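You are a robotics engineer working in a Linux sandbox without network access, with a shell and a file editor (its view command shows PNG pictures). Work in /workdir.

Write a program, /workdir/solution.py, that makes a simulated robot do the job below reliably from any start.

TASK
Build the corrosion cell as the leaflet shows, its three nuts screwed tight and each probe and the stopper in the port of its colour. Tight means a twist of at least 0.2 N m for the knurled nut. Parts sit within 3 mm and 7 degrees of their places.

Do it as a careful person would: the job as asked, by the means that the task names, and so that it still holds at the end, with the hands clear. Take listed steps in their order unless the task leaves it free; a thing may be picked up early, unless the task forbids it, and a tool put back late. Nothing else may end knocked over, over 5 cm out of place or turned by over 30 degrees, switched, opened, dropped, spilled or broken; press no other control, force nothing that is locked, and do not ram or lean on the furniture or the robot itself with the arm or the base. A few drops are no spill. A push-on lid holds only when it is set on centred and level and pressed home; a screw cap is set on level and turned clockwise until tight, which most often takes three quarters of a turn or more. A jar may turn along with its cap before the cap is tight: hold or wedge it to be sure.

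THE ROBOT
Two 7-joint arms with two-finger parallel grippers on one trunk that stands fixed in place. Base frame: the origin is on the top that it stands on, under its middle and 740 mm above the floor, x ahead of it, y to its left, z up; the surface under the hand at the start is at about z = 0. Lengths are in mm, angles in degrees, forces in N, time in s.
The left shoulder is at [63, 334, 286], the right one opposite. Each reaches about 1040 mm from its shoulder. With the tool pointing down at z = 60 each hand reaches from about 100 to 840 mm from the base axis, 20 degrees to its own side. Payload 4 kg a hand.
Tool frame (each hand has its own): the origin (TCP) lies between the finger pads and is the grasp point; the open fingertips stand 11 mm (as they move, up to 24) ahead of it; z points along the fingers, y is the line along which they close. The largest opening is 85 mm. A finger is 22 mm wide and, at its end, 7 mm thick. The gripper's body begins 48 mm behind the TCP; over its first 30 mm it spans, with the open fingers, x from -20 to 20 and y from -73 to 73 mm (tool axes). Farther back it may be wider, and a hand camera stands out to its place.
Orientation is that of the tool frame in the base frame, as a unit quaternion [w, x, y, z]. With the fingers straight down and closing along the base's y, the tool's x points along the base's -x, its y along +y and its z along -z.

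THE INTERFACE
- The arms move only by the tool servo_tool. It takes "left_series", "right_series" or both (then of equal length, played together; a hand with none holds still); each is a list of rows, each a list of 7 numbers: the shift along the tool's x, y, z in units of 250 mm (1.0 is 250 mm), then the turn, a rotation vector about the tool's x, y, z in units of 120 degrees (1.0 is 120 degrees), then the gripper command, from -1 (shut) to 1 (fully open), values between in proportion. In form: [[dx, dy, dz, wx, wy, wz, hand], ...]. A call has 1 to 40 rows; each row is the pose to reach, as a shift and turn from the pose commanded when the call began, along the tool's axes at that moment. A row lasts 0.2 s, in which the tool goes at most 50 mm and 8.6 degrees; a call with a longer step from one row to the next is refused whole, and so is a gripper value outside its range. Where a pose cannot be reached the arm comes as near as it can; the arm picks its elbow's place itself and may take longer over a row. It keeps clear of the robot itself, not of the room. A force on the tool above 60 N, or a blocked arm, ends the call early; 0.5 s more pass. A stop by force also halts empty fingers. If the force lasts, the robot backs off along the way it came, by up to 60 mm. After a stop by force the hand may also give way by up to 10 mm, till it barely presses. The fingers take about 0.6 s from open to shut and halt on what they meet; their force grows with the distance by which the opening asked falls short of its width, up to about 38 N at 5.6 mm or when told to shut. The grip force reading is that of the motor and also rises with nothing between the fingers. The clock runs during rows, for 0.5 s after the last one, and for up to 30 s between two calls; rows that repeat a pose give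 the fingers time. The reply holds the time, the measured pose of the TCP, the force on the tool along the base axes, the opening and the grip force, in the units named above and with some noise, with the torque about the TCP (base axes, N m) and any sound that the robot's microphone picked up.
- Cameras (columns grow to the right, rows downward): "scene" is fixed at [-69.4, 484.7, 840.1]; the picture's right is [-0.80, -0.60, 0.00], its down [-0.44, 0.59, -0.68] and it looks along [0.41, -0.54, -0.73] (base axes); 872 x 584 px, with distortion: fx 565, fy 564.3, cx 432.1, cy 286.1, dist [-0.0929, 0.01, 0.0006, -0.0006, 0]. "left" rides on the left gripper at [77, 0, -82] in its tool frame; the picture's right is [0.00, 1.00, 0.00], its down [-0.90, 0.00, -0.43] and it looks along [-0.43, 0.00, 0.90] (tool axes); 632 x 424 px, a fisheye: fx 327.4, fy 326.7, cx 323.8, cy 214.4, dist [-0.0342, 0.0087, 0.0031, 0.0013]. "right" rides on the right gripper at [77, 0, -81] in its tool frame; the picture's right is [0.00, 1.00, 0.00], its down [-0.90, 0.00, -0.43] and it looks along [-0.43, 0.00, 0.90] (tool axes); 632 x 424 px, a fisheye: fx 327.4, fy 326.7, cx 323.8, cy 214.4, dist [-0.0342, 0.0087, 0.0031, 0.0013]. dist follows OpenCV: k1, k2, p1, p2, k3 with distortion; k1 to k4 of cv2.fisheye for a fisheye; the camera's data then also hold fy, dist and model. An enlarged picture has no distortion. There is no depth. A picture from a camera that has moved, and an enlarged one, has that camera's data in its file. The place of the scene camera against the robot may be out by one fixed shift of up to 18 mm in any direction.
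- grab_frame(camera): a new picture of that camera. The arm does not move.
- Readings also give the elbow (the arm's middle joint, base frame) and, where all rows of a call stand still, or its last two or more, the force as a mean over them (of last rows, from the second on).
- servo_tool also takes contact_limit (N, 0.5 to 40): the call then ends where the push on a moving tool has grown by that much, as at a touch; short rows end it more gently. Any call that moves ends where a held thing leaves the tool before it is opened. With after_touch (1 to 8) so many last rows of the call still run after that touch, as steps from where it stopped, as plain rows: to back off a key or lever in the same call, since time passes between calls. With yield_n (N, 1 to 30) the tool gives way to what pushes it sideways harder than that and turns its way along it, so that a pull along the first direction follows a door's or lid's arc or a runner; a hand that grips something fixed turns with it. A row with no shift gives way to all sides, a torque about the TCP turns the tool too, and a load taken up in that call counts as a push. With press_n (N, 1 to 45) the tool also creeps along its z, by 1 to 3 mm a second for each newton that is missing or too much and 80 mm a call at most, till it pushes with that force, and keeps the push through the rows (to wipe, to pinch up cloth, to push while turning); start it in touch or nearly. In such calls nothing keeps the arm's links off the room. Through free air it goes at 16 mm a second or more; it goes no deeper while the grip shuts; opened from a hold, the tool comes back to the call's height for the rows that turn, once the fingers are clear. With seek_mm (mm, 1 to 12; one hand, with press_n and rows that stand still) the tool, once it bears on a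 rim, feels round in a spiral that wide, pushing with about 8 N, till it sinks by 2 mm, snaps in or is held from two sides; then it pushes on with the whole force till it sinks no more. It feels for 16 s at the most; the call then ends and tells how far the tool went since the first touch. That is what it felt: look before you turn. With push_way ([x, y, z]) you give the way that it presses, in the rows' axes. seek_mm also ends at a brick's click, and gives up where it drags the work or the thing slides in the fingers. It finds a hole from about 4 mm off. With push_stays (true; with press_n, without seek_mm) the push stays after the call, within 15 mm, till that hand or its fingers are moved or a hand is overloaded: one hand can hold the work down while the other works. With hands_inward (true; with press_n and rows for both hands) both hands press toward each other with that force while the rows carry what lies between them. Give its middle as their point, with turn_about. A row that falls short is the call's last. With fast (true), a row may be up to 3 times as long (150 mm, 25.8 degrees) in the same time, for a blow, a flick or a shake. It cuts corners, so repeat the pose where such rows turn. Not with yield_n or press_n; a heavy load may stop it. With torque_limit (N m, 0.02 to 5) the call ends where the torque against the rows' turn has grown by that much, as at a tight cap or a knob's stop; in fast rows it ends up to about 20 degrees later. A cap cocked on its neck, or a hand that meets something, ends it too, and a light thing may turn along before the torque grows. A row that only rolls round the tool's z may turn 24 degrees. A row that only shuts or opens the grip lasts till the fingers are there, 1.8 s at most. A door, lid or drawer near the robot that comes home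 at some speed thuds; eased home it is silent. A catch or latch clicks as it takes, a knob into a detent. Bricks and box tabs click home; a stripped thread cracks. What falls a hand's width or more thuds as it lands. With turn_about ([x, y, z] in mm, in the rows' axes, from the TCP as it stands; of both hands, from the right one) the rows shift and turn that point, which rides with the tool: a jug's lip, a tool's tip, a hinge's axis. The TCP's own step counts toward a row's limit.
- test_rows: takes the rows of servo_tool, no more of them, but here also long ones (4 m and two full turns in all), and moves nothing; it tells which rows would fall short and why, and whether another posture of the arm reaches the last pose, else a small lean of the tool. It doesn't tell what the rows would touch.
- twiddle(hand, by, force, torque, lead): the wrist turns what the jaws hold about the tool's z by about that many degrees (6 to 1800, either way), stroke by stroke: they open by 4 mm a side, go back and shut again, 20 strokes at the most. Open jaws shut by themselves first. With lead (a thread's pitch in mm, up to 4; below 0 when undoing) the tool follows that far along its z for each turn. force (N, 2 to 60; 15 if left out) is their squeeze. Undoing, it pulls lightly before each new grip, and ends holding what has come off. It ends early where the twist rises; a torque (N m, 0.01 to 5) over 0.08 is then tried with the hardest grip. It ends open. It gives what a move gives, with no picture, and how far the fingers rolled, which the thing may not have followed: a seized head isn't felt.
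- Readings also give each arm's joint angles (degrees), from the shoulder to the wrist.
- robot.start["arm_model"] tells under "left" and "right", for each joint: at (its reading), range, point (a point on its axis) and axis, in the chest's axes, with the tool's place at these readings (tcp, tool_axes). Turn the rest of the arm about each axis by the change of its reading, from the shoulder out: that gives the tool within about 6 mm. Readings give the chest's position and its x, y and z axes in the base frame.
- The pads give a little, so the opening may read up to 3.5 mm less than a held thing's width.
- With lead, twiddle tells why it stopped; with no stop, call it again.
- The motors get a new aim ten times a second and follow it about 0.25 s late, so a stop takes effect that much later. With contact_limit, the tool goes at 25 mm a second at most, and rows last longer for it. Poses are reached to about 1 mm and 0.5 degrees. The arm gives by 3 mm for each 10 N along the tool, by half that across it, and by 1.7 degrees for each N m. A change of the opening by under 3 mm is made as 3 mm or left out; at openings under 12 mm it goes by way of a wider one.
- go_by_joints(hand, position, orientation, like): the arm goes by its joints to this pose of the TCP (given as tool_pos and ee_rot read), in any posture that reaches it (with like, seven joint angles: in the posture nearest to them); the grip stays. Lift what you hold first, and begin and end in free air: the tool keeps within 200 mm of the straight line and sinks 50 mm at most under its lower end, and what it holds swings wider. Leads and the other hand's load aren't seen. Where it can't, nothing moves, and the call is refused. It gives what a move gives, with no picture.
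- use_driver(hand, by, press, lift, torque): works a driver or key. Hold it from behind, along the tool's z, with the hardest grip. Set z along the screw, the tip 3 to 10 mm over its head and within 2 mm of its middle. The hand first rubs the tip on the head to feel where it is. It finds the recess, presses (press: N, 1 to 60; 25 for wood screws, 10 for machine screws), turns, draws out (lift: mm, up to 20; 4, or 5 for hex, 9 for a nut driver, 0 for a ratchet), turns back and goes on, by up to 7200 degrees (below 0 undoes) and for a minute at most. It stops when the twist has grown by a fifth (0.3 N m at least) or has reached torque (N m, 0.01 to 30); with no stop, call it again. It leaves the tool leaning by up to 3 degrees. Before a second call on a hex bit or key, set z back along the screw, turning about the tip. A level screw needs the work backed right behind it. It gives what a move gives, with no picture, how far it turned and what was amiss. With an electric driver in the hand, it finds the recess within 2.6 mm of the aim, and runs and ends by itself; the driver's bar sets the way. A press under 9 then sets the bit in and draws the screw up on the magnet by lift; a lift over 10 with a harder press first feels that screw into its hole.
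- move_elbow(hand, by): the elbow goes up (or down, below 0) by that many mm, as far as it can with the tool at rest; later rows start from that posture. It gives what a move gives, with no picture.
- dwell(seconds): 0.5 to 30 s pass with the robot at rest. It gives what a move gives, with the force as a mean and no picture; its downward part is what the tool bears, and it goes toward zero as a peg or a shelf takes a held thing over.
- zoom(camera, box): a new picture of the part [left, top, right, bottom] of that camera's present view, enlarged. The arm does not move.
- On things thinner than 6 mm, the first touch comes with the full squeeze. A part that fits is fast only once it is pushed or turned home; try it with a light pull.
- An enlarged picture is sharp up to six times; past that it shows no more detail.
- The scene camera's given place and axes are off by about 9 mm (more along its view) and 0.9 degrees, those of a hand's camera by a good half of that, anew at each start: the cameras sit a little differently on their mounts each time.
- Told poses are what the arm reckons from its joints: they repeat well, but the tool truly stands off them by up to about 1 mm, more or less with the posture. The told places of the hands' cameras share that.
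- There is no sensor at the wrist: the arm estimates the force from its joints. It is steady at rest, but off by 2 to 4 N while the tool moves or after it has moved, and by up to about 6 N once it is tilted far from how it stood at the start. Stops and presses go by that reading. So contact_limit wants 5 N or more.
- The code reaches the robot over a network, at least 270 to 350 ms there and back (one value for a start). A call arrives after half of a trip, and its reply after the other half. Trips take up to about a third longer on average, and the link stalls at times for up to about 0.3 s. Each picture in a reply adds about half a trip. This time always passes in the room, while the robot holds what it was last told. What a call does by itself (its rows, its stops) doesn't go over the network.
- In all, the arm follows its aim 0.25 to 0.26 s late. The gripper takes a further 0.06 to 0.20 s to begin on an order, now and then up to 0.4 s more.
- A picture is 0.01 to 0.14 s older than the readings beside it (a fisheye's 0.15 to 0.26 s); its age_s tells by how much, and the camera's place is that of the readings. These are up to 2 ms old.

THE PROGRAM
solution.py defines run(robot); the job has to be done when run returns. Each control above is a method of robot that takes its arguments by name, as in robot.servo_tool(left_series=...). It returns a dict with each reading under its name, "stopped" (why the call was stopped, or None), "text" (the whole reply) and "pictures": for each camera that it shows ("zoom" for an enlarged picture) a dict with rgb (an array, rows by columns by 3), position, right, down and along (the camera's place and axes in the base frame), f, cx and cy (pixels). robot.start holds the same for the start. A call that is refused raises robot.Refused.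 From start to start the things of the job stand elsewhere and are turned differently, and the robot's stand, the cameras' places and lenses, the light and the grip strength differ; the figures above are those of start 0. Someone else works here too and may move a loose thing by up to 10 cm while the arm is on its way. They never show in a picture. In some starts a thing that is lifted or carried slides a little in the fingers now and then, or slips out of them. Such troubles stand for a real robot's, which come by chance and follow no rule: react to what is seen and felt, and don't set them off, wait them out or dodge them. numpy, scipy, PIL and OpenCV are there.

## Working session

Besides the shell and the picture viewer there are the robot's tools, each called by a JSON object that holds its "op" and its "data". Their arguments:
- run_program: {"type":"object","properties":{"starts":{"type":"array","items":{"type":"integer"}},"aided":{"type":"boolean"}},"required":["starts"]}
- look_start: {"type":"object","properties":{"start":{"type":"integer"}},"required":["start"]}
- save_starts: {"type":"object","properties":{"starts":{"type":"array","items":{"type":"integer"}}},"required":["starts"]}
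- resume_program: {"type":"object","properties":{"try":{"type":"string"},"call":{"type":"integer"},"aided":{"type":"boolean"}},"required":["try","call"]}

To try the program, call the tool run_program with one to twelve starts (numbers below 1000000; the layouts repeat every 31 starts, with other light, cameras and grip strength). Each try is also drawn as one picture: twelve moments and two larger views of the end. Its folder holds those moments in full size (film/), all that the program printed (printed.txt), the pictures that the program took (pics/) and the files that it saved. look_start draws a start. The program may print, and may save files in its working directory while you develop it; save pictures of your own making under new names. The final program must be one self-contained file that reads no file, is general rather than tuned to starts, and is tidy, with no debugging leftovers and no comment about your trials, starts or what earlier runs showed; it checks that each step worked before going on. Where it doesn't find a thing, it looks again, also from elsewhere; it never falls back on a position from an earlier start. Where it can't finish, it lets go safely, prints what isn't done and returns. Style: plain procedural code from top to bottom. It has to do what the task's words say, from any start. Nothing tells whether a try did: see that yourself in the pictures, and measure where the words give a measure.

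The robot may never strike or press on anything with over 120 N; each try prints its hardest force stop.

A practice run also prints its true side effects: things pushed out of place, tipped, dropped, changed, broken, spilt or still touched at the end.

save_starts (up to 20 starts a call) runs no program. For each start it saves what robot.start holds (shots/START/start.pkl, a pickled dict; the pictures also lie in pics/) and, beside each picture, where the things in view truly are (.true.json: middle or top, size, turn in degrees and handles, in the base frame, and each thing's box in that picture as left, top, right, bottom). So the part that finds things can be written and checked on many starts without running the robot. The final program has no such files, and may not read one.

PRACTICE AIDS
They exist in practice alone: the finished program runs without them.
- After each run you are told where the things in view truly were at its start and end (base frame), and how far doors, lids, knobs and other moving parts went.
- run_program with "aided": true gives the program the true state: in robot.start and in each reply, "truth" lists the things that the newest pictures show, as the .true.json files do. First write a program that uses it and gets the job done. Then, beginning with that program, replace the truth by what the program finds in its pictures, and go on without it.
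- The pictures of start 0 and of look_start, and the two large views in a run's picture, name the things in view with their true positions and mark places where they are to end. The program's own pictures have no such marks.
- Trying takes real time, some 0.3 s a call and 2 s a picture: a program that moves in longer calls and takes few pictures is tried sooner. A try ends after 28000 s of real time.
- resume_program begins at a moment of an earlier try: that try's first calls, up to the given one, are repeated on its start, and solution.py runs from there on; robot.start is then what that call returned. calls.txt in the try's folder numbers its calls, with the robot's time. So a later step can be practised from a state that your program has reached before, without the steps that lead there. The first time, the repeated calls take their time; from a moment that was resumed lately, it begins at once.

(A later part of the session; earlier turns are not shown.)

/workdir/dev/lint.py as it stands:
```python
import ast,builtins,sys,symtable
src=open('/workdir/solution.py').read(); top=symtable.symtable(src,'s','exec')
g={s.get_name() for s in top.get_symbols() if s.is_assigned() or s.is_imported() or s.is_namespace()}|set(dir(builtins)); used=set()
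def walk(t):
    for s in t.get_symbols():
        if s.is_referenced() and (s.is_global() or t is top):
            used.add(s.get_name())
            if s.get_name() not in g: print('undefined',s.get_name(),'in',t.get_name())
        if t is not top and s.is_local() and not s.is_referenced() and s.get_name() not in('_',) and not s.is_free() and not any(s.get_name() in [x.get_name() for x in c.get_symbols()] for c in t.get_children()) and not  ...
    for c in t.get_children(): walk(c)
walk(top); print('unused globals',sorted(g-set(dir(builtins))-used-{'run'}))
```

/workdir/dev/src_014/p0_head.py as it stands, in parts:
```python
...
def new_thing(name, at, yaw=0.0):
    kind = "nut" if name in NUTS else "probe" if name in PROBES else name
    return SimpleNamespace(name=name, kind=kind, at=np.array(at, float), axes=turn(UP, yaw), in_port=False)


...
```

```bash
cd /workdir && grep -n " plan third\| found \|left the tool\| touch third" runs/056_start116/log.txt | sed -e 's/goal={name=third nut kind=nut//' -e 's/in_port=False//' -e 's/side=1 aside=0.00 width=26.50 play=20.00//' | cut -c1-330
```

```text
551:## 870 1295 plan third nut {lean=-25 tip=0.00  makeshift=False hand=right take=-180.00 leave=70.00  at=[310.0, 280.0, 0.0] axes=[[1.0, 0.0, 0.0], [0.0, 1.0, 0.0], [0.0, 0.0, 1.0]]  entry=0.00 seat=False} cost=68.11}
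587:## 951 1355 touch third nut [0.42, 0.42, 1.68]
594:## 956 1361 plan third nut {lean=0 tip=0.00  makeshift=False hand=right take=70.00 leave=60.00  at=[239.55, -9.75, 110.07] axes=[[-0.11, 0.99, 0.0], [-0.99, -0.11, 0.0], [0.0, 0.0, 1.0]]  entry=11.00 seat=True} cost=11.73}
611:   406 servo r [311.3, 280.9, 91.9] F [0.2, -0.1, -0.8] Tz -0.38 w 0.0 28.3 j [67, 59, -1, 49, 1, 72, 2]  ['stopped in row 5 (right hand): the held thing left the tool; the commanded pose is now the measured one']
652:## 1059 1450 found third nut [341.66, 254.65, 16.0] [0.0, -0.0, -1.0] 0.84
653:## 1059 1487 plan third nut {lean=-50 tip=90.00  makeshift=False hand=right take=120.00 leave=180.00  at=[402.0, 220.0, 12.9] axes=[[0.0, 0.0, 1.0], [0.0, 1.0, -0.0], [-1.0, 0.0, 0.0]]  entry=0.00 seat=False} cost=74.28}
691:## 1144 1549 touch third nut [0.33, 0.8, 1.92]
698:## 1149 1554 plan third nut {lean=40 tip=-90.00  makeshift=False hand=left take=0.06 leave=-130.00  at=[410.0, 220.0, 0.0] axes=[[1.0, 0.0, 0.0], [0.0, 1.0, 0.0], [0.0, 0.0, 1.0]]  entry=0.00 seat=False} cost=101.99}
725:   485 servo l [473.7, 295.6, 97.2] F [-1.5, -1.3, 0.6] Tz 0.34 w 0.0 28.8 j [-21, 59, -12, 75, -19, 88, 149]  ['stopped in row 9 (left hand): the held thing left the tool; the commanded pose is now the measured one']
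760:## 1276 1664 found third nut [500.11, 281.59, 16.0] [0.0, -0.0, -1.0] 0.85
761:## 1276 1676 plan third nut {lean=-50 tip=90.00  makeshift=False hand=left take=-110.00 leave=360.00  at=[418.0, 220.0, 12.9] axes=[[-0.0, -0.0, -1.0], [-0.0, -1.0, 0.0], [-1.0, 0.0, 0.0]]  entry=0.00 seat=False} cost=85.18}
796:## 1338 1725 touch third nut [0.1, -0.34, 1.71]
803:## 1343 1729 plan third nut {lean=35 tip=-90.00  makeshift=False hand=right take=-179.71 leave=10.00  at=[350.0, 240.0, 0.0] axes=[[1.0, 0.0, 0.0], [0.0, 1.0, 0.0], [0.0, 0.0, 1.0]]  entry=0.00 seat=False} cost=82.82}
841:## 1405 1790 touch third nut [0.26, 0.44, -1.9]
848:## 1410 1794 plan third nut {lean=0 tip=0.00  makeshift=False hand=left take=-20.00 leave=-60.00  at=[239.55, -9.75, 110.07] axes=[[-0.11, 0.99, 0.0], [-0.99, -0.11, 0.0], [0.0, 0.0, 1.0]]  entry=11.00 seat=True} cost=5.68}
872:   587 servo l [349.6, 240.4, 198.3] F [-0.8, 2.8, -1.0] Tz 0.2 w 0.0 28.9 j [-4, 9, -23, 120, 4, 52, -2]  ['heard: thud', 'stopped in row 4 (left hand): the held thing left the tool; the commanded pose is now the measured one']
911:## 1519 1886 found third nut [347.98, 351.51, 16.0] [0.0, -0.0, -1.0] 0.87
912:## 1519 1912 plan third nut {lean=-50 tip=90.00  makeshift=False hand=right take=110.00 leave=180.00  at=[402.0, 220.0, 12.9] axes=[[0.0, 0.0, 1.0], [0.0, 1.0, -0.0], [-1.0, 0.0, 0.0]]  entry=0.00 seat=False} cost=69.97}
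930:   627 servo r [358.1, 318.3, 41.1] F [-1.2, -1.4, -2.3] Tz -0.26 w 0.0 29.4 j [29, 69, -37, 78, -33, 23, 101]  ['stopped in row 2 (right hand): the held thing left the tool; the commanded pose is now the measured one']
972:## 1658 2019 found third nut [343.98, 360.25, 16.0] [0.0, -0.0, -1.0] 0.85
973:## 1658 2046 plan third nut {lean=-50 tip=90.00  makeshift=False hand=right take=110.00 leave=180.00  at=[402.0, 220.0, 12.9] axes=[[0.0, 0.0, 1.0], [0.0, 1.0, -0.0], [-1.0, 0.0, 0.0]]  entry=0.00 seat=False} cost=69.87}
992:## 1717 2109 plan third nut {lean=-55 tip=90.00  makeshift=False hand=right take=110.00 leave=180.00  at=[402.0, 220.0, 12.9] axes=[[0.0, 0.0, 1.0], [0.0, 1.0, -0.0], [-1.0, 0.0, 0.0]]  entry=0.00 seat=False} cost=71.53}
1038:## 1834 2201 found third nut [340.83, 375.44, 16.0] [0.0, -0.0, -1.0] 0.85
1039:## 1834 2230 plan third nut {lean=-50 tip=90.00  makeshift=False hand=right take=110.00 leave=180.00  at=[402.0, 220.0, 12.9] axes=[[0.0, 0.0, 1.0], [0.0, 1.0, -0.0], [-1.0, 0.0, 0.0]]  entry=0.00 seat=False} cost=69.57}
1075:## 1914 2288 touch third nut [0.32, 0.35, 1.74]
1082:## 1919 2294 plan third nut {lean=40 tip=-90.00  makeshift=False hand=left take=-0.37 leave=-130.00  at=[410.0, 220.0, 0.0] axes=[[1.0, 0.0, 0.0], [0.0, 1.0, 0.0], [0.0, 0.0, 1.0]]  entry=0.00 seat=False} cost=102.10}
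1120:## 1981 2350 touch third nut [0.2, -0.47, -2.47]
1127:## 1986 2355 plan third nut {lean=0 tip=0.00  makeshift=False hand=left take=-20.00 leave=-60.00  at=[239.55, -9.75, 110.07] axes=[[-0.11, 0.99, 0.0], [-0.99, -0.11, 0.0], [0.0, 0.0, 1.0]]  entry=11.00 seat=True} cost=5.26}
1165:## 2031 2392 touch third nut [-0.47, 0.91, 9.67]
1171:## 2036 2409 touch third nut [-0.6, 1.05, -0.44]
1438:   981 servo l [232.8, -228.8, 222.5] F [-0.1, 0.8, -1.4] Tz 0.17 w 0.0 28.6 j [72, 41, -2, 62, 1, 77, 27]  ['stopped in row 7 (left hand): the held thing left the tool; the commanded pose is now the measured one']
1475:## 2607 3168 found reference electrode [233.22, -229.4, 100.0] [0.0, 0.0, 1.0] 0.85
```

```bash
cd /workdir && cat build.sh && diff -r src dev/src_055 && echo same && ./build.sh final && wc -l solution.py && grep -n "note(\|truth\|open(\|pickle\|imwrite" solution.py; python3 dev/lint.py | grep -v "unused local"; cp solution.py dev/final_057.py; python3 -c "import ast;ast.parse(open('solution.py').read())"
```

```text
#!/bin/bash
# build.sh dev | final
cd /workdir
python3 - "$1" <<'PY'
import sys,re
parts=[open('src/'+f).read().strip('\n') for f in ('p0_head.py','p1_motion.py','p2_plan.py','p3_camera.py','p4_find.py','p5_task.py')]
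s='\n\n\n'.join(parts)+'\n'
if sys.argv[1]=='final': s=''.join(l for l in s.splitlines(True) if not re.match(r'\s*(note|peek)\(',l))
else: s+=open('dev/log.py').read()
open('solution.py','w').write(s)
PY
python3 -c "import ast;ast.parse(open('/workdir/solution.py').read())"; python3 -m pyflakes solution.py 2>/dev/null | head; wc -l solution.py
same
1955 solution.py
1955 solution.py
unused globals []
```

```bash
cd /workdir
python3 -c "
for k in (22,23,30,0,3,6,9,12,15,18,25,28): print(k,372+k,(372+k)%31)"
```

```text
22 394 22
23 395 23
30 402 30
0 372 0
3 375 3
6 378 6
9 381 9
12 384 12
15 387 15
18 390 18
25 397 25
28 400 28
```

{"op": "run_program", "data": {"starts": [372,375,378,381,384,387,390,394,395,397,400,402], "aided": false}}

```text
start 372: the program ran to its end; ended at 2315 s after 938 calls; force stops 0; side effects: none; picture: runs/057_start372/film.png
truly, at the start (base frame, mm): cell base middle [326.0, -121.0, 61.0], turned 25.0 degrees; polished sample disc middle [212.0, 123.0, 7.0], turned 100.0 degrees; masking cap middle [154.0, -48.0, 6.0], turned -12.0 degrees; cell tube middle [312.0, 328.0, 40.0], turned 136.0 degrees; cell lid middle [358.0, 111.0, 15.0], turned -6.0 degrees; graphite electrode middle [408.0, -304.0, 84.0], turned -168.0 degrees; graphite electrode middle [378.0, -413.0, 84.0], turned -168.0 degrees; gas tube middle [368.0, -364.0, 82.0], turned -168.0 degrees; temperature probe middle [429.0, -402.0, 88.0], turned -168.0 degrees; port stopper middle [357.0, -315.0, 105.0], turned -168.0 degrees; reference electrode middle [419.0, -353.0, 72.0], turned -168.0 degrees; knurled nut middle [115.0, -154.0, 8.0], turned -13.0 degrees; knurled nut middle [254.0, -298.0, 8.0], turned 35.0 degrees; knurled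 nut middle [145.0, -401.0, 8.0], turned 45.0 degrees; electrode holder middle [393.0, -359.0, 50.0], turned -78.0 degrees; leaflet middle [609.0, -209.0, 133.0], turned -89.0 degrees
truly, at the end (base frame, mm): cell base middle [326.0, -121.0, 61.0], turned 25.0 degrees; polished sample disc middle [326.0, -121.0, 21.0], turned 137.0 degrees; masking cap middle [325.0, -122.0, 25.0], turned 17.0 degrees; cell tube middle [326.0, -121.0, 54.0], turned -11.0 degrees; cell lid middle [323.0, -114.0, 109.0], turned 25.0 degrees; graphite electrode middle [291.0, -125.0, 87.0], turned -169.0 degrees; graphite electrode middle [353.0, -97.0, 87.0], turned -107.0 degrees; gas tube middle [311.0, -88.0, 86.0], turned -39.0 degrees; temperature probe middle [320.0, -156.0, 91.0], turned -102.0 degrees; port stopper middle [358.0, -139.0, 109.0], turned -138.0 degrees; reference electrode middle [327.0, -121.0, 95.0], turned -96.0 degrees; knurled nut middle [297.0, -58.0, 112.0], turned -68.0 degrees; knurled nut middle [277.0, -170.0, 112.0], turned 76.0 degrees; knurled nut middle [395.0, -115.0, 112.0], turned 96.0 degrees; electrode holder middle [393.0, -359.0, 50.0], turned -78.0 degrees; steel coupon middle [308.0, -865.0, 116.0], turned -89.0 degrees

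start 375: the program ran to its end; ended at 2384 s after 1037 calls; force stops 0; side effects: none; picture: runs/057_start375/film.png
truly, at the start (base frame, mm): cell base middle [295.0, -236.0, 61.0], turned -72.0 degrees; polished sample disc middle [261.0, 159.0, 7.0], turned 77.0 degrees; masking cap middle [358.0, 117.0, 6.0], turned 12.0 degrees; cell tube middle [152.0, -1.0, 40.0], turned -7.0 degrees; cell lid middle [536.0, 61.0, 15.0], turned -54.0 degrees; graphite electrode middle [303.0, -404.0, 84.0], turned -170.0 degrees; graphite electrode middle [270.0, -512.0, 84.0], turned -170.0 degrees; gas tube middle [261.0, -463.0, 82.0], turned -170.0 degrees; temperature probe middle [321.0, -503.0, 88.0], turned -170.0 degrees; port stopper middle [252.0, -413.0, 105.0], turned -170.0 degrees; reference electrode middle [312.0, -453.0, 72.0], turned -170.0 degrees; knurled nut middle [98.0, -463.0, 8.0], turned 102.0 degrees; knurled nut middle [440.0, -338.0, 8.0], turned 79.0 degrees; knurled nut middle [93.0, -220.0, 8.0], turned -69.0 degrees; electrode holder middle [287.0, -458.0, 50.0], turned -80.0 degrees; leaflet middle [601.0, -324.0, 133.0], turned -90.0 degrees
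truly, at the end (base frame, mm): cell base middle [295.0, -236.0, 61.0], turned -72.0 degrees; masking cap middle [295.0, -236.0, 25.0], turned 12.0 degrees; cell tube middle [295.0, -237.0, 54.0], turned -57.0 degrees; cell lid middle [303.0, -233.0, 109.0], turned -72.0 degrees; graphite electrode middle [317.0, -265.0, 87.0], turned 110.0 degrees; graphite electrode middle [295.0, -200.0, 87.0], turned -20.0 degrees; gas tube middle [330.0, -225.0, 86.0], turned -120.0 degrees; temperature probe middle [261.0, -225.0, 91.0], turned -148.0 degrees; port stopper middle [274.0, -265.0, 109.0], turned -63.0 degrees; reference electrode middle [295.0, -237.0, 95.0], turned -113.0 degrees; knurled nut middle [293.0, -305.0, 112.0], turned 58.0 degrees; knurled nut middle [361.0, -214.0, 112.0], turned 90.0 degrees; knurled nut middle [253.0, -182.0, 112.0], turned 151.0 degrees; electrode holder middle [287.0, -458.0, 50.0], turned -80.0 degrees

start 378: the program ran to its end; ended at 1789 s after 763 calls; force stops 0; side effects: none; picture: runs/057_start378/film.png
truly, at the start (base frame, mm): cell base middle [249.0, 68.0, 61.0], turned 154.0 degrees; polished sample disc middle [451.0, 182.0, 7.0], turned 43.0 degrees; masking cap middle [56.0, 430.0, 6.0], turned 38.0 degrees; cell tube middle [291.0, 423.0, 40.0], turned -87.0 degrees; cell lid middle [490.0, 373.0, 15.0], turned 108.0 degrees; graphite electrode middle [348.0, -130.0, 84.0], turned 161.0 degrees; graphite electrode middle [266.0, -208.0, 84.0], turned 161.0 degrees; gas tube middle [283.0, -161.0, 82.0], turned 161.0 degrees; temperature probe middle [315.0, -225.0, 88.0], turned 161.0 degrees; port stopper middle [299.0, -113.0, 105.0], turned 161.0 degrees; reference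 electrode middle [332.0, -178.0, 72.0], turned 161.0 degrees; knurled nut middle [467.0, -127.0, 8.0], turned -136.0 degrees; knurled nut middle [422.0, 64.0, 8.0], turned -132.0 degrees; knurled nut middle [181.0, -164.0, 8.0], turned 111.0 degrees; electrode holder middle [307.0, -169.0, 50.0], turned -109.0 degrees; leaflet middle [604.0, -15.0, 133.0], turned -90.0 degrees
truly, at the end (base frame, mm): cell base middle [249.0, 68.0, 61.0], turned 154.0 degrees; masking cap middle [249.0, 68.0, 25.0], turned -132.0 degrees; cell tube middle [249.0, 68.0, 54.0], turned 113.0 degrees; cell lid middle [246.0, 60.0, 109.0], turned 154.0 degrees; graphite electrode middle [214.0, 73.0, 87.0], turned 161.0 degrees; graphite electrode middle [276.0, 43.0, 87.0], turned -159.0 degrees; gas tube middle [234.0, 36.0, 86.0], turned -169.0 degrees; temperature probe middle [282.0, 84.0, 91.0], turned -133.0 degrees; port stopper middle [244.0, 103.0, 109.0], turned -160.0 degrees; reference electrode middle [250.0, 68.0, 95.0], turned -169.0 degrees; knurled nut middle [202.0, 118.0, 112.0], turned -69.0 degrees; knurled nut middle [219.0, 6.0, 112.0], turned 158.0 degrees; knurled nut middle [318.0, 61.0, 112.0], turned -172.0 degrees; steel coupon middle [309.0, -665.0, 116.0], turned -89.0 degrees; steel coupon middle [370.0, -664.0, 116.0], turned -91.0 degrees; steel coupon middle [249.0, -664.0, 116.0], turned -89.0 degrees

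start 381: the program ran to its end; ended at 1745 s after 727 calls; force stops 0; side effects: none; picture: runs/057_start381/film.png
truly, at the start (base frame, mm): cell base middle [283.0, -1.0, 61.0], turned 177.0 degrees; polished sample disc middle [233.0, 148.0, 7.0], turned -86.0 degrees; masking cap middle [131.0, 138.0, 6.0], turned -67.0 degrees; cell tube middle [331.0, 264.0, 40.0], turned -22.0 degrees; cell lid middle [524.0, 249.0, 15.0], turned 91.0 degrees; graphite electrode middle [387.0, -218.0, 84.0], turned 176.0 degrees; graphite electrode middle [329.0, -315.0, 84.0], turned 176.0 degrees; gas tube middle [332.0, -265.0, 82.0], turned 176.0 degrees; temperature probe middle [381.0, -318.0, 88.0], turned 176.0 degrees; port stopper middle [335.0, -215.0, 105.0], turned 176.0 degrees; reference electrode middle [384.0, -268.0, 72.0], turned 176.0 degrees; knurled nut middle [405.0, 146.0, 8.0], turned -27.0 degrees; knurled nut middle [426.0, -98.0, 8.0], turned 134.0 degrees; knurled nut middle [249.0, -317.0, 8.0], turned 72.0 degrees; electrode holder middle [358.0, -267.0, 50.0], turned -94.0 degrees; leaflet middle [564.0, -104.0, 133.0], turned -88.0 degrees
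truly, at the end (base frame, mm): cell base middle [283.0, -1.0, 61.0], turned 177.0 degrees; polished sample disc middle [284.0, -1.0, 21.0], turned -136.0 degrees; masking cap middle [283.0, -2.0, 25.0], turned -87.0 degrees; cell tube middle [284.0, -2.0, 54.0], turned -80.0 degrees; cell lid middle [283.0, -10.0, 109.0], turned 177.0 degrees; graphite electrode middle [317.0, -15.0, 87.0], turned 177.0 degrees; graphite electrode middle [249.0, -11.0, 87.0], turned 136.0 degrees; gas tube middle [282.0, -38.0, 86.0], turned -114.0 degrees; temperature probe middle [306.0, 26.0, 91.0], turned -134.0 degrees; port stopper middle [264.0, 28.0, 109.0], turned -134.0 degrees; reference electrode middle [283.0, -2.0, 95.0], turned -164.0 degrees; knurled nut middle [280.0, -70.0, 112.0], turned -46.0 degrees; knurled nut middle [349.0, 19.0, 112.0], turned 100.0 degrees; knurled nut middle [220.0, 26.0, 112.0], turned 128.0 degrees; steel coupon middle [308.0, -765.0, 116.0], turned -89.0 degrees; steel coupon middle [370.0, -764.0, 116.0], turned -91.0 degrees

start 384: the program ran to its end; ended at 1751 s after 756 calls; force stops 0; side effects: none; picture: runs/057_start384/film.png
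truly, at the start (base frame, mm): cell base middle [306.0, -40.0, 61.0], turned -88.0 degrees; polished sample disc middle [112.0, 190.0, 7.0], turned -14.0 degrees; masking cap middle [326.0, 364.0, 6.0], turned -119.0 degrees; cell tube middle [299.0, 150.0, 40.0], turned 99.0 degrees; cell lid middle [500.0, 252.0, 15.0], turned 3.0 degrees; graphite electrode middle [302.0, -225.0, 84.0], turned -176.0 degrees; graphite electrode middle [257.0, -328.0, 84.0], turned -176.0 degrees; gas tube middle [254.0, -279.0, 82.0], turned -176.0 degrees; temperature probe middle [309.0, -325.0, 88.0], turned -176.0 degrees; port stopper middle [250.0, -229.0, 105.0], turned -176.0 degrees; reference electrode middle [305.0, -275.0, 72.0], turned -176.0 degrees; knurled nut middle [80.0, -11.0, 8.0], turned 157.0 degrees; knurled nut middle [175.0, -49.0, 8.0], turned 15.0 degrees; knurled nut middle [386.0, -259.0, 8.0], turned -59.0 degrees; leaflet middle [594.0, -69.0, 133.0], turned -88.0 degrees; electrode holder middle [279.0, -277.0, 50.0], turned -86.0 degrees
truly, at the end (base frame, mm): cell base middle [306.0, -40.0, 61.0], turned -88.0 degrees; masking cap middle [306.0, -40.0, 25.0], turned -179.0 degrees; cell tube middle [306.0, -41.0, 54.0], turned 60.0 degrees; cell lid middle [314.0, -40.0, 109.0], turned -88.0 degrees; graphite electrode middle [318.0, -74.0, 87.0], turned -97.0 degrees; graphite electrode middle [315.0, -5.0, 87.0], turned -46.0 degrees; gas tube middle [342.0, -39.0, 86.0], turned -106.0 degrees; temperature probe middle [275.0, -20.0, 91.0], turned -36.0 degrees; port stopper middle [277.0, -63.0, 109.0], turned 143.0 degrees; reference electrode middle [306.0, -40.0, 95.0], turned -176.0 degrees; knurled nut middle [285.0, -106.0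, 112.0], turned 100.0 degrees; knurled nut middle [280.0, 24.0, 112.0], turned 71.0 degrees; knurled nut middle [375.0, -38.0, 112.0], turned -64.0 degrees; steel coupon middle [309.0, -765.0, 116.0], turned -89.0 degrees; steel coupon middle [370.0, -764.0, 116.0], turned -91.0 degrees; steel coupon middle [249.0, -764.0, 116.0], turned -89.0 degrees

start 387: the program ran to its end; ended at 1701 s after 728 calls; force stops 0; side effects: none; picture: runs/057_start387/film.png
truly, at the start (base frame, mm): cell base middle [212.0, 30.0, 61.0], turned 15.0 degrees; polished sample disc middle [328.0, 368.0, 7.0], turned -52.0 degrees; masking cap middle [130.0, 427.0, 6.0], turned 159.0 degrees; cell tube middle [202.0, 233.0, 40.0], turned 163.0 degrees; cell lid middle [505.0, 274.0, 15.0], turned 97.0 degrees; graphite electrode middle [224.0, -181.0, 84.0], turned -156.0 degrees; graphite electrode middle [217.0, -293.0, 84.0], turned -156.0 degrees; gas tube middle [196.0, -248.0, 82.0], turned -156.0 degrees; temperature probe middle [264.0, -272.0, 88.0], turned -156.0 degrees; port stopper middle [176.0, -202.0, 105.0], turned -156.0 degrees; reference electrode middle [244.0, -227.0, 72.0], turned -156.0 degrees; knurled nut middle [355.0, 15.0, 8.0], turned 91.0 degrees; knurled nut middle [433.0, -77.0, 8.0], turned 65.0 degrees; knurled nut middle [341.0, -271.0, 8.0], turned -62.0 degrees; leaflet middle [581.0, -95.0, 133.0], turned -92.0 degrees; electrode holder middle [220.0, -237.0, 50.0], turned -66.0 degrees
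truly, at the end (base frame, mm): cell base middle [212.0, 30.0, 61.0], turned 15.0 degrees; masking cap middle [212.0, 29.0, 25.0], turned 49.0 degrees; cell tube middle [212.0, 30.0, 54.0], turned 114.0 degrees; cell lid middle [210.0, 38.0, 109.0], turned 14.0 degrees; graphite electrode middle [242.0, 49.0, 87.0], turned -16.0 degrees; graphite electrode middle [176.0, 32.0, 87.0], turned -116.0 degrees; gas tube middle [203.0, 64.0, 86.0], turned 134.0 degrees; temperature probe middle [198.0, -4.0, 91.0], turned 134.0 degrees; port stopper middle [240.0, 6.0, 109.0], turned -116.0 degrees; reference electrode middle [212.0, 29.0, 95.0], turned -106.0 degrees; knurled nut middle [155.0, -9.0, 112.0], turned 17.0 degrees; knurled nut middle [194.0, 97.0, 112.0], turned 3.0 degrees; knurled nut middle [280.0, 23.0, 112.0], turned -48.0 degrees; steel coupon middle [309.0, -715.0, 116.0], turned -89.0 degrees; steel coupon middle [370.0, -714.0, 116.0], turned -91.0 degrees; steel coupon middle [249.0, -714.0, 116.0], turned -89.0 degrees

start 390: the program ran to its end; ended at 1763 s after 739 calls; force stops 0; side effects: none; picture: runs/057_start390/film.png
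truly, at the start (base frame, mm): cell base middle [338.0, -136.0, 61.0], turned 137.0 degrees; polished sample disc middle [115.0, -37.0, 7.0], turned 118.0 degrees; masking cap middle [-55.0, -71.0, 6.0], turned -42.0 degrees; cell tube middle [61.0, -143.0, 40.0], turned 113.0 degrees; cell lid middle [194.0, 108.0, 15.0], turned 79.0 degrees; graphite electrode middle [472.0, -254.0, 84.0], turned -144.0 degrees; graphite electrode middle [488.0, -366.0, 84.0], turned -144.0 degrees; gas tube middle [459.0, -325.0, 82.0], turned -144.0 degrees; temperature probe middle [530.0, -335.0, 88.0], turned -144.0 degrees; port stopper middle [430.0, -284.0, 105.0], turned -144.0 degrees; reference electrode middle [501.0, -295.0, 72.0], turned -144.0 degrees; knurled nut middle [426.0, -451.0, 8.0], turned -132.0 degrees; knurled nut middle [242.0, -264.0, 8.0], turned -40.0 degrees; knurled nut middle [517.0, -203.0, 8.0], turned -51.0 degrees; leaflet middle [586.0, -40.0, 133.0], turned -47.0 degrees; electrode holder middle [480.0, -310.0, 50.0], turned -54.0 degrees
truly, at the end (base frame, mm): cell base middle [338.0, -136.0, 61.0], turned 137.0 degrees; cell tube middle [338.0, -137.0, 54.0], turned 124.0 degrees; cell lid middle [332.0, -143.0, 109.0], turned 137.0 degrees; graphite electrode middle [306.0, -122.0, 87.0], turned 135.0 degrees; graphite electrode middle [356.0, -168.0, 87.0], turned -35.0 degrees; gas tube middle [314.0, -164.0, 86.0], turned -104.0 degrees; temperature probe middle [374.0, -130.0, 91.0], turned -154.0 degrees; port stopper middle [342.0, -101.0, 109.0], turned -4.0 degrees; reference electrode middle [339.0, -137.0, 95.0], turned -105.0 degrees; knurled nut middle [401.0, -163.0, 112.0], turned -152.0 degrees; knurled nut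 middle [291.0, -187.0, 112.0], turned -70.0 degrees; knurled nut middle [307.0, -75.0, 112.0], turned -107.0 degrees

start 394: the program ran to its end; ended at 2229 s after 959 calls; force stops 0; side effects: none; picture: runs/057_start394/film.png
truly, at the start (base frame, mm): cell base middle [525.0, -133.0, 61.0], turned 77.0 degrees; polished sample disc middle [267.0, -65.0, 7.0], turned -124.0 degrees; masking cap middle [197.0, 117.0, 6.0], turned 76.0 degrees; cell tube middle [358.0, 62.0, 40.0], turned -40.0 degrees; cell lid middle [276.0, 260.0, 15.0], turned 13.0 degrees; graphite electrode middle [655.0, 71.0, 84.0], turned -88.0 degrees; graphite electrode middle [757.0, 22.0, 84.0], turned -88.0 degrees; gas tube middle [707.0, 20.0, 82.0], turned -88.0 degrees; temperature probe middle [755.0, 74.0, 88.0], turned -88.0 degrees; port stopper middle [657.0, 19.0, 105.0], turned -88.0 degrees; reference electrode middle [705.0, 72.0, 72.0], turned -88.0 degrees; knurled nut middle [751.0, 151.0, 8.0], turned 150.0 degrees; knurled nut middle [564.0, 80.0, 8.0], turned -64.0 degrees; knurled nut middle [697.0, -180.0, 8.0], turned -159.0 degrees; leaflet middle [637.0, 302.0, 133.0], turned 0.0 degrees; electrode holder middle [706.0, 46.0, 50.0], turned 2.0 degrees
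truly, at the end (base frame, mm): cell base middle [525.0, -133.0, 61.0], turned 77.0 degrees; masking cap middle [525.0, -133.0, 25.0], turned -40.0 degrees; cell tube middle [525.0, -132.0, 54.0], turned -18.0 degrees; cell lid middle [517.0, -131.0, 109.0], turned 77.0 degrees; graphite electrode middle [522.0, -97.0, 87.0], turned -99.0 degrees; graphite electrode middle [507.0, -163.0, 87.0], turned -78.0 degrees; gas tube middle [490.0, -125.0, 86.0], turned -67.0 degrees; temperature probe middle [549.0, -159.0, 91.0], turned -8.0 degrees; port stopper middle [558.0, -118.0, 109.0], turned -98.0 degrees; reference electrode middle [525.0, -133.0, 95.0], turned -98.0 degrees; knurled nut middle [562.0, -75.0, 112.0], turned -77.0 degrees; knurled nut middle [533.0, -201.0, 112.0], turned 141.0 degrees; knurled nut middle [457.0, -118.0, 112.0], turned 169.0 degrees

start 395: the program ran to its end; ended at 2005 s after 852 calls; force stops 0; side effects: none; picture: runs/057_start395/film.png
truly, at the start (base frame, mm): cell base middle [270.0, 52.0, 61.0], turned -96.0 degrees; polished sample disc middle [157.0, 431.0, 7.0], turned 45.0 degrees; masking cap middle [246.0, 436.0, 6.0], turned -157.0 degrees; cell tube middle [40.0, 164.0, 40.0], turned 83.0 degrees; cell lid middle [431.0, 244.0, 15.0], turned 176.0 degrees; graphite electrode middle [210.0, -184.0, 84.0], turned -152.0 degrees; graphite electrode middle [211.0, -297.0, 84.0], turned -152.0 degrees; gas tube middle [188.0, -253.0, 82.0], turned -152.0 degrees; temperature probe middle [257.0, -272.0, 88.0], turned -152.0 degrees; port stopper middle [164.0, -209.0, 105.0], turned -152.0 degrees; reference electrode middle [234.0, -228.0, 72.0], turned -152.0 degrees; knurled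 nut middle [380.0, -204.0, 8.0], turned -132.0 degrees; knurled nut middle [335.0, -99.0, 8.0], turned 151.0 degrees; knurled nut middle [79.0, 18.0, 8.0], turned -83.0 degrees; leaflet middle [541.0, -95.0, 133.0], turned -90.0 degrees; electrode holder middle [211.0, -241.0, 50.0], turned -62.0 degrees
truly, at the end (base frame, mm): cell base middle [271.0, 53.0, 61.0], turned -97.0 degrees; masking cap middle [271.0, 53.0, 25.0], turned 133.0 degrees; cell tube middle [271.0, 54.0, 54.0], turned 72.0 degrees; cell lid middle [279.0, 52.0, 109.0], turned -97.0 degrees; graphite electrode middle [278.0, 17.0, 87.0], turned -120.0 degrees; graphite electrode middle [286.0, 85.0, 87.0], turned -141.0 degrees; gas tube middle [307.0, 48.0, 86.0], turned -151.0 degrees; temperature probe middle [244.0, 77.0, 91.0], turned -152.0 degrees; port stopper middle [239.0, 35.0, 109.0], turned 119.0 degrees; reference electrode middle [271.0, 52.0, 95.0], turned 177.0 degrees; knurled nut middle [340.0, 45.0, 112.0], turned 172.0 degrees; knurled nut middle [255.0, 120.0, 112.0], turned 136.0 degrees; knurled nut middle [240.0, -9.0, 112.0], turned 111.0 degrees; steel coupon middle [320.0, -714.0, 116.0], turned -91.0 degrees; steel coupon middle [259.0, -715.0, 116.0], turned -89.0 degrees; steel coupon middle [199.0, -714.0, 116.0], turned -89.0 degrees

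start 397: the program ran to its end; ended at 1705 s after 722 calls; force stops 0; side effects: none; picture: runs/057_start397/film.png
truly, at the start (base frame, mm): cell base middle [345.0, -38.0, 61.0], turned -10.0 degrees; polished sample disc middle [311.0, 143.0, 7.0], turned -162.0 degrees; masking cap middle [311.0, 404.0, 6.0], turned -144.0 degrees; cell tube middle [164.0, 197.0, 40.0], turned -112.0 degrees; cell lid middle [504.0, 303.0, 15.0], turned 51.0 degrees; graphite electrode middle [376.0, -189.0, 84.0], turned -179.0 degrees; graphite electrode middle [326.0, -290.0, 84.0], turned -179.0 degrees; gas tube middle [325.0, -240.0, 82.0], turned -179.0 degrees; temperature probe middle [378.0, -289.0, 88.0], turned -179.0 degrees; port stopper middle [324.0, -190.0, 105.0], turned -179.0 degrees; reference electrode middle [377.0, -239.0, 72.0], turned -179.0 degrees; knurled nut middle [115.0, -15.0, 8.0], turned -145.0 degrees; knurled nut middle [322.0, -387.0, 8.0], turned -162.0 degrees; knurled nut middle [181.0, -169.0, 8.0], turned -147.0 degrees; leaflet middle [575.0, -93.0, 133.0], turned -88.0 degrees; electrode holder middle [351.0, -240.0, 50.0], turned -89.0 degrees
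truly, at the end (base frame, mm): cell base middle [345.0, -38.0, 61.0], turned -10.0 degrees; polished sample disc middle [345.0, -38.0, 21.0], turned -172.0 degrees; masking cap middle [345.0, -38.0, 25.0], turned -144.0 degrees; cell tube middle [345.0, -37.0, 54.0], turned -173.0 degrees; cell lid middle [346.0, -29.0, 109.0], turned -10.0 degrees; graphite electrode middle [380.0, -33.0, 87.0], turned 160.0 degrees; graphite electrode middle [313.0, -21.0, 87.0], turned 121.0 degrees; gas tube middle [351.0, -2.0, 86.0], turned -119.0 degrees; temperature probe middle [319.0, -63.0, 91.0], turned -140.0 degrees; port stopper middle [361.0, -70.0, 109.0], turned -129.0 degrees; reference electrode middle [344.0, -37.0, 95.0], turned -179.0 degrees; knurled nut middle [404.0, -72.0, 112.0], turned 144.0 degrees; knurled nut middle [277.0, -50.0, 112.0], turned -90.0 degrees; knurled nut middle [357.0, 30.0, 112.0], turned 180.0 degrees; steel coupon middle [309.0, -765.0, 116.0], turned -89.0 degrees; steel coupon middle [370.0, -764.0, 116.0], turned -91.0 degrees

start 400: the program ran to its end; ended at 1742 s after 719 calls; force stops 0; side effects: none; picture: runs/057_start400/film.png
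truly, at the start (base frame, mm): cell base middle [186.0, 5.0, 61.0], turned 172.0 degrees; polished sample disc middle [239.0, 328.0, 7.0], turned -95.0 degrees; masking cap middle [162.0, 367.0, 6.0], turned 13.0 degrees; cell tube middle [156.0, 197.0, 40.0], turned 3.0 degrees; cell lid middle [474.0, 233.0, 15.0], turned 162.0 degrees; graphite electrode middle [234.0, -202.0, 84.0], turned -166.0 degrees; graphite electrode middle [209.0, -312.0, 84.0], turned -166.0 degrees; gas tube middle [196.0, -264.0, 82.0], turned -166.0 degrees; temperature probe middle [259.0, -299.0, 88.0], turned -166.0 degrees; port stopper middle [184.0, -215.0, 105.0], turned -166.0 degrees; reference electrode middle [247.0, -251.0, 72.0], turned -166.0 degrees; knurled nut middle [323.0, -75.0, 8.0], turned 178.0 degrees; knurled nut middle [357.0, 14.0, 8.0], turned 115.0 degrees; knurled nut middle [345.0, -240.0, 8.0], turned -70.0 degrees; electrode holder middle [221.0, -257.0, 50.0], turned -76.0 degrees; leaflet middle [568.0, -193.0, 133.0], turned -86.0 degrees
truly, at the end (base frame, mm): cell base middle [185.0, 5.0, 61.0], turned 171.0 degrees; masking cap middle [185.0, 6.0, 25.0], turned -108.0 degrees; cell tube middle [185.0, 4.0, 54.0], turned -19.0 degrees; cell lid middle [184.0, -4.0, 109.0], turned 171.0 degrees; graphite electrode middle [150.0, -1.0, 87.0], turned -35.0 degrees; graphite electrode middle [218.0, -12.0, 87.0], turned -85.0 degrees; gas tube middle [179.0, -31.0, 86.0], turned 104.0 degrees; temperature probe middle [211.0, 30.0, 91.0], turned 155.0 degrees; port stopper middle [169.0, 37.0, 109.0], turned -136.0 degrees; reference electrode middle [185.0, 4.0, 95.0], turned 154.0 degrees; knurled nut middle [253.0, 18.0, 112.0], turned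 118.0 degrees; knurled nut middle [175.0, -63.0, 112.0], turned 81.0 degrees; knurled nut middle [125.0, 38.0, 112.0], turned -36.0 degrees; steel coupon middle [308.0, -765.0, 116.0], turned -89.0 degrees; steel coupon middle [370.0, -764.0, 116.0], turned -91.0 degrees; steel coupon middle [249.0, -764.0, 116.0], turned -89.0 degrees

start 402: the program ran to its end; ended at 2163 s after 908 calls; force stops 0; side effects: none; picture: runs/057_start402/film.png
truly, at the start (base frame, mm): cell base middle [462.0, -146.0, 61.0], turned 45.0 degrees; polished sample disc middle [35.0, 121.0, 7.0], turned -48.0 degrees; masking cap middle [246.0, -19.0, 6.0], turned -22.0 degrees; cell tube middle [184.0, -158.0, 40.0], turned -121.0 degrees; cell lid middle [176.0, 169.0, 15.0], turned -12.0 degrees; graphite electrode middle [581.0, 82.0, 84.0], turned -88.0 degrees; graphite electrode middle [682.0, 33.0, 84.0], turned -88.0 degrees; gas tube middle [632.0, 31.0, 82.0], turned -88.0 degrees; temperature probe middle [681.0, 85.0, 88.0], turned -88.0 degrees; port stopper middle [582.0, 30.0, 105.0], turned -88.0 degrees; reference electrode middle [631.0, 83.0, 72.0], turned -88.0 degrees; knurled nut middle [725.0, 159.0, 8.0], turned 128.0 degrees; knurled nut middle [639.0, -147.0, 8.0], turned -108.0 degrees; knurled nut middle [560.0, 145.0, 8.0], turned 102.0 degrees; leaflet middle [524.0, 303.0, 133.0], turned 2.0 degrees; electrode holder middle [632.0, 57.0, 50.0], turned 2.0 degrees
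truly, at the end (base frame, mm): cell base middle [462.0, -145.0, 61.0], turned 45.0 degrees; masking cap middle [462.0, -146.0, 25.0], turned -3.0 degrees; cell tube middle [462.0, -146.0, 54.0], turned -71.0 degrees; cell lid middle [456.0, -140.0, 109.0], turned 45.0 degrees; graphite electrode middle [430.0, -162.0, 87.0], turned -8.0 degrees; graphite electrode middle [479.0, -114.0, 87.0], turned -167.0 degrees; gas tube middle [437.0, -121.0, 86.0], turned -108.0 degrees; temperature probe middle [468.0, -181.0, 91.0], turned -138.0 degrees; port stopper middle [498.0, -151.0, 109.0], turned -89.0 degrees; reference electrode middle [462.0, -146.0, 95.0], turned -98.0 degrees; knurled nut middle [525.0, -116.0, 112.0], turned -101.0 degrees; knurled nut middle [413.0, -97.0, 112.0], turned -129.0 degrees; knurled nut middle [433.0, -208.0, 112.0], turned 123.0 degrees
```

```bash
cd /workdir && cmp solution.py dev/final_057.py && echo "same as final_057"; for d in runs/057_start*; do echo "== $d"; cat $d/printed.txt | head -20; ls $d | tr '\n' ' '; echo; done; head -30 runs/057_start372/calls.txt
```

```text
same as final_057
== runs/057_start372
calls.txt film film.png pics printed.txt solution.py 
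== runs/057_start375
calls.txt film film.png pics printed.txt solution.py 
== runs/057_start378
calls.txt film film.png pics printed.txt solution.py 
== runs/057_start381
calls.txt film film.png pics printed.txt solution.py 
== runs/057_start384
calls.txt film film.png pics printed.txt solution.py 
== runs/057_start387
calls.txt film film.png pics printed.txt solution.py 
== runs/057_start390
calls.txt film film.png pics printed.txt solution.py 
== runs/057_start394
calls.txt film film.png pics printed.txt solution.py 
== runs/057_start395
calls.txt film film.png pics printed.txt solution.py 
== runs/057_start397
calls.txt film film.png pics printed.txt solution.py 
== runs/057_start400
calls.txt film film.png pics printed.txt solution.py 
== runs/057_start402
calls.txt film film.png pics printed.txt solution.py 
1 1.2 s servo_tool
2 2.7 s servo_tool
3 11.2 s go_by_joints
4 19.2 s go_by_joints
5 20.6 s dwell
6 20.9 s grab_frame
7 24.3 s go_by_joints
8 25.7 s dwell
9 26.0 s grab_frame
10 29.4 s go_by_joints
11 30.8 s dwell
12 31.1 s grab_frame
13 34.3 s go_by_joints
14 35.7 s dwell
15 36.1 s grab_frame
16 38.1 s go_by_joints
17 43.1 s go_by_joints
18 44.5 s dwell
19 44.9 s grab_frame
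20 48.4 s go_by_joints
21 49.8 s dwell
22 50.1 s grab_frame
23 53.5 s go_by_joints
24 54.8 s dwell
25 55.2 s grab_frame
26 58.3 s go_by_joints
27 59.7 s dwell
28 60.0 s grab_frame
29 68.9 s go_by_joints
30 70.2 s dwell
```

View /workdir/runs/057_start375/film.png

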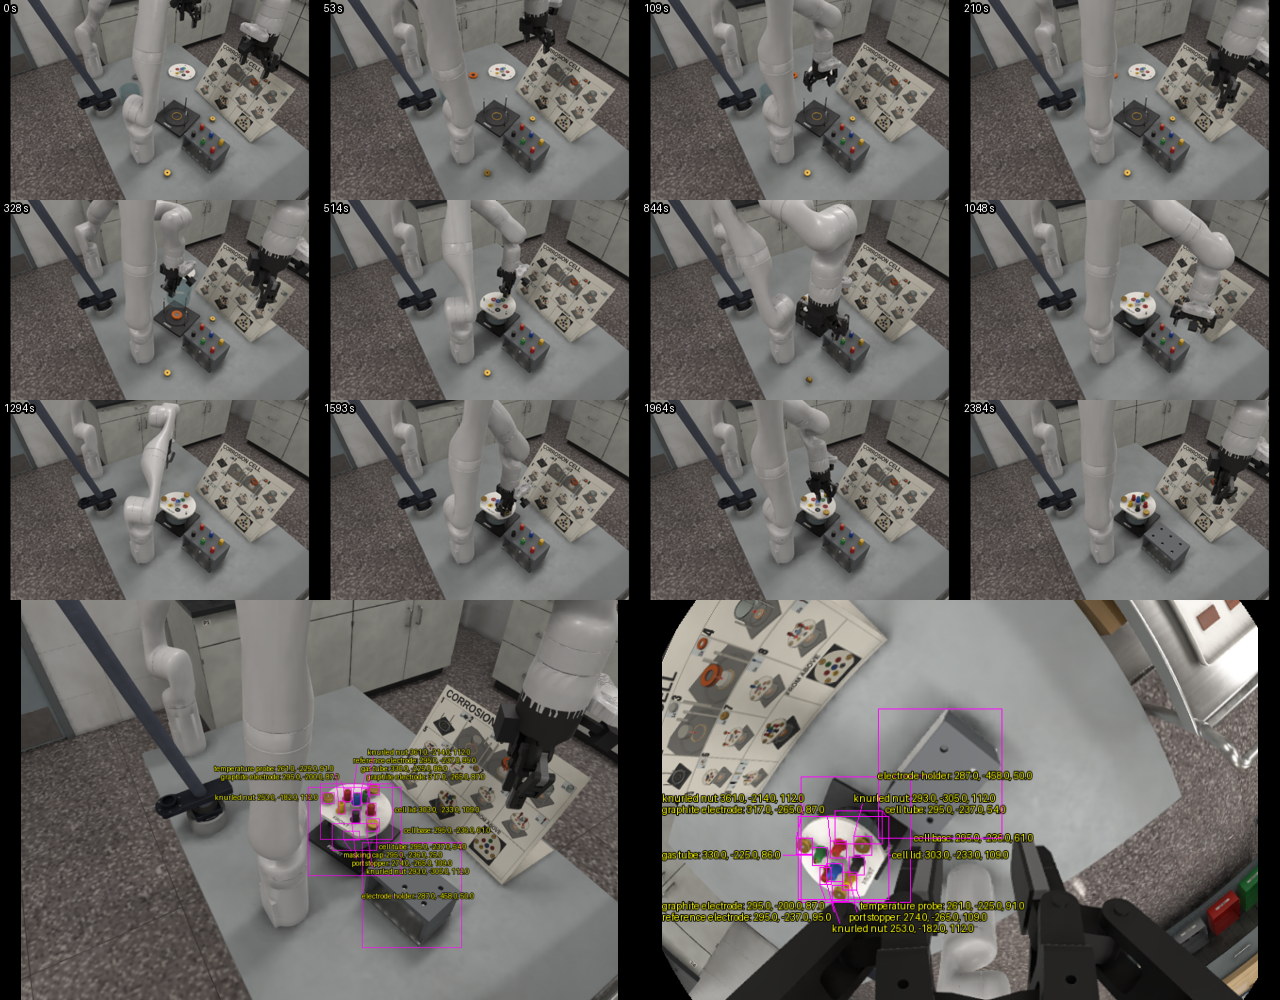

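```bash
cd /workdir; for d in runs/057_start*; do echo "== $d $(awk '{print $4}' $d/calls.txt | sort | uniq -c | tr '\n' ' ' | tr -s ' ')  pics $(ls $d/pics | grep -c png)"; done; awk 'NF>4' runs/057_start*/calls.txt | head; ls runs/057_start375/pics | head; cat runs/057_start375/pics/$(ls runs/057_start375/pics | grep json | sed -n 20p) | head -c 900; ls runs/057_start375/film
```

```text
== runs/057_start372  177 dwell 111 go_by_joints 177 grab_frame 455 servo_tool 18 test_rows   pics 180
== runs/057_start375  200 dwell 119 go_by_joints 200 grab_frame 496 servo_tool 22 test_rows   pics 203
== runs/057_start378  142 dwell 77 go_by_joints 142 grab_frame 386 servo_tool 16 test_rows   pics 145
== runs/057_start381  134 dwell 79 go_by_joints 134 grab_frame 366 servo_tool 14 test_rows   pics 137
== runs/057_start384  138 dwell 78 go_by_joints 138 grab_frame 388 servo_tool 14 test_rows   pics 141
== runs/057_start387  132 dwell 71 go_by_joints 132 grab_frame 379 servo_tool 14 test_rows   pics 135
== runs/057_start390  137 dwell 75 go_by_joints 137 grab_frame 375 servo_tool 15 test_rows   pics 140
== runs/057_start394  181 dwell 105 go_by_joints 181 grab_frame 472 servo_tool 20 test_rows   pics 184
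== runs/057_start395  165 dwell 94 go_by_joints 165 grab_frame 410 servo_tool 18 test_rows   pics 168
== runs/057_start397  130 dwell 72 go_by_joints 130 grab_frame 376 servo_tool 14 test_rows   pics 133
== runs/057_start400  131 dwell 67 go_by_joints 131 grab_frame 376 servo_tool 14 test_rows   pics 134
== runs/057_start402  169 dwell 99 go_by_joints 169 grab_frame 452 servo_tool 19 test_rows   pics 172
000_left.json
000_left.png
000_right.json
000_right.png
000_scene.json
000_scene.png
008_left.json
008_left.png
012_left.json
012_left.png
{"position": [228.4, -272.3, 411.5], "right": [-0.3873, 0.922, -0.002], "down": [0.8325, 0.3507, 0.429], "along": [0.3962, 0.1646, -0.9033], "f": 327.4, "cx": 323.8, "cy": 214.4, "fy": 326.7, "dist": [-0.0342, 0.0087, 0.0031, 0.0013], "model": "fisheye", "age_s": 0.199}00_0s.png
01_53s.png
02_109s.png
03_210s.png
04_328s.png
05_514s.png
06_844s.png
07_1048s.png
08_1294s.png
09_1593s.png
10_1964s.png
11_2384s.png
```

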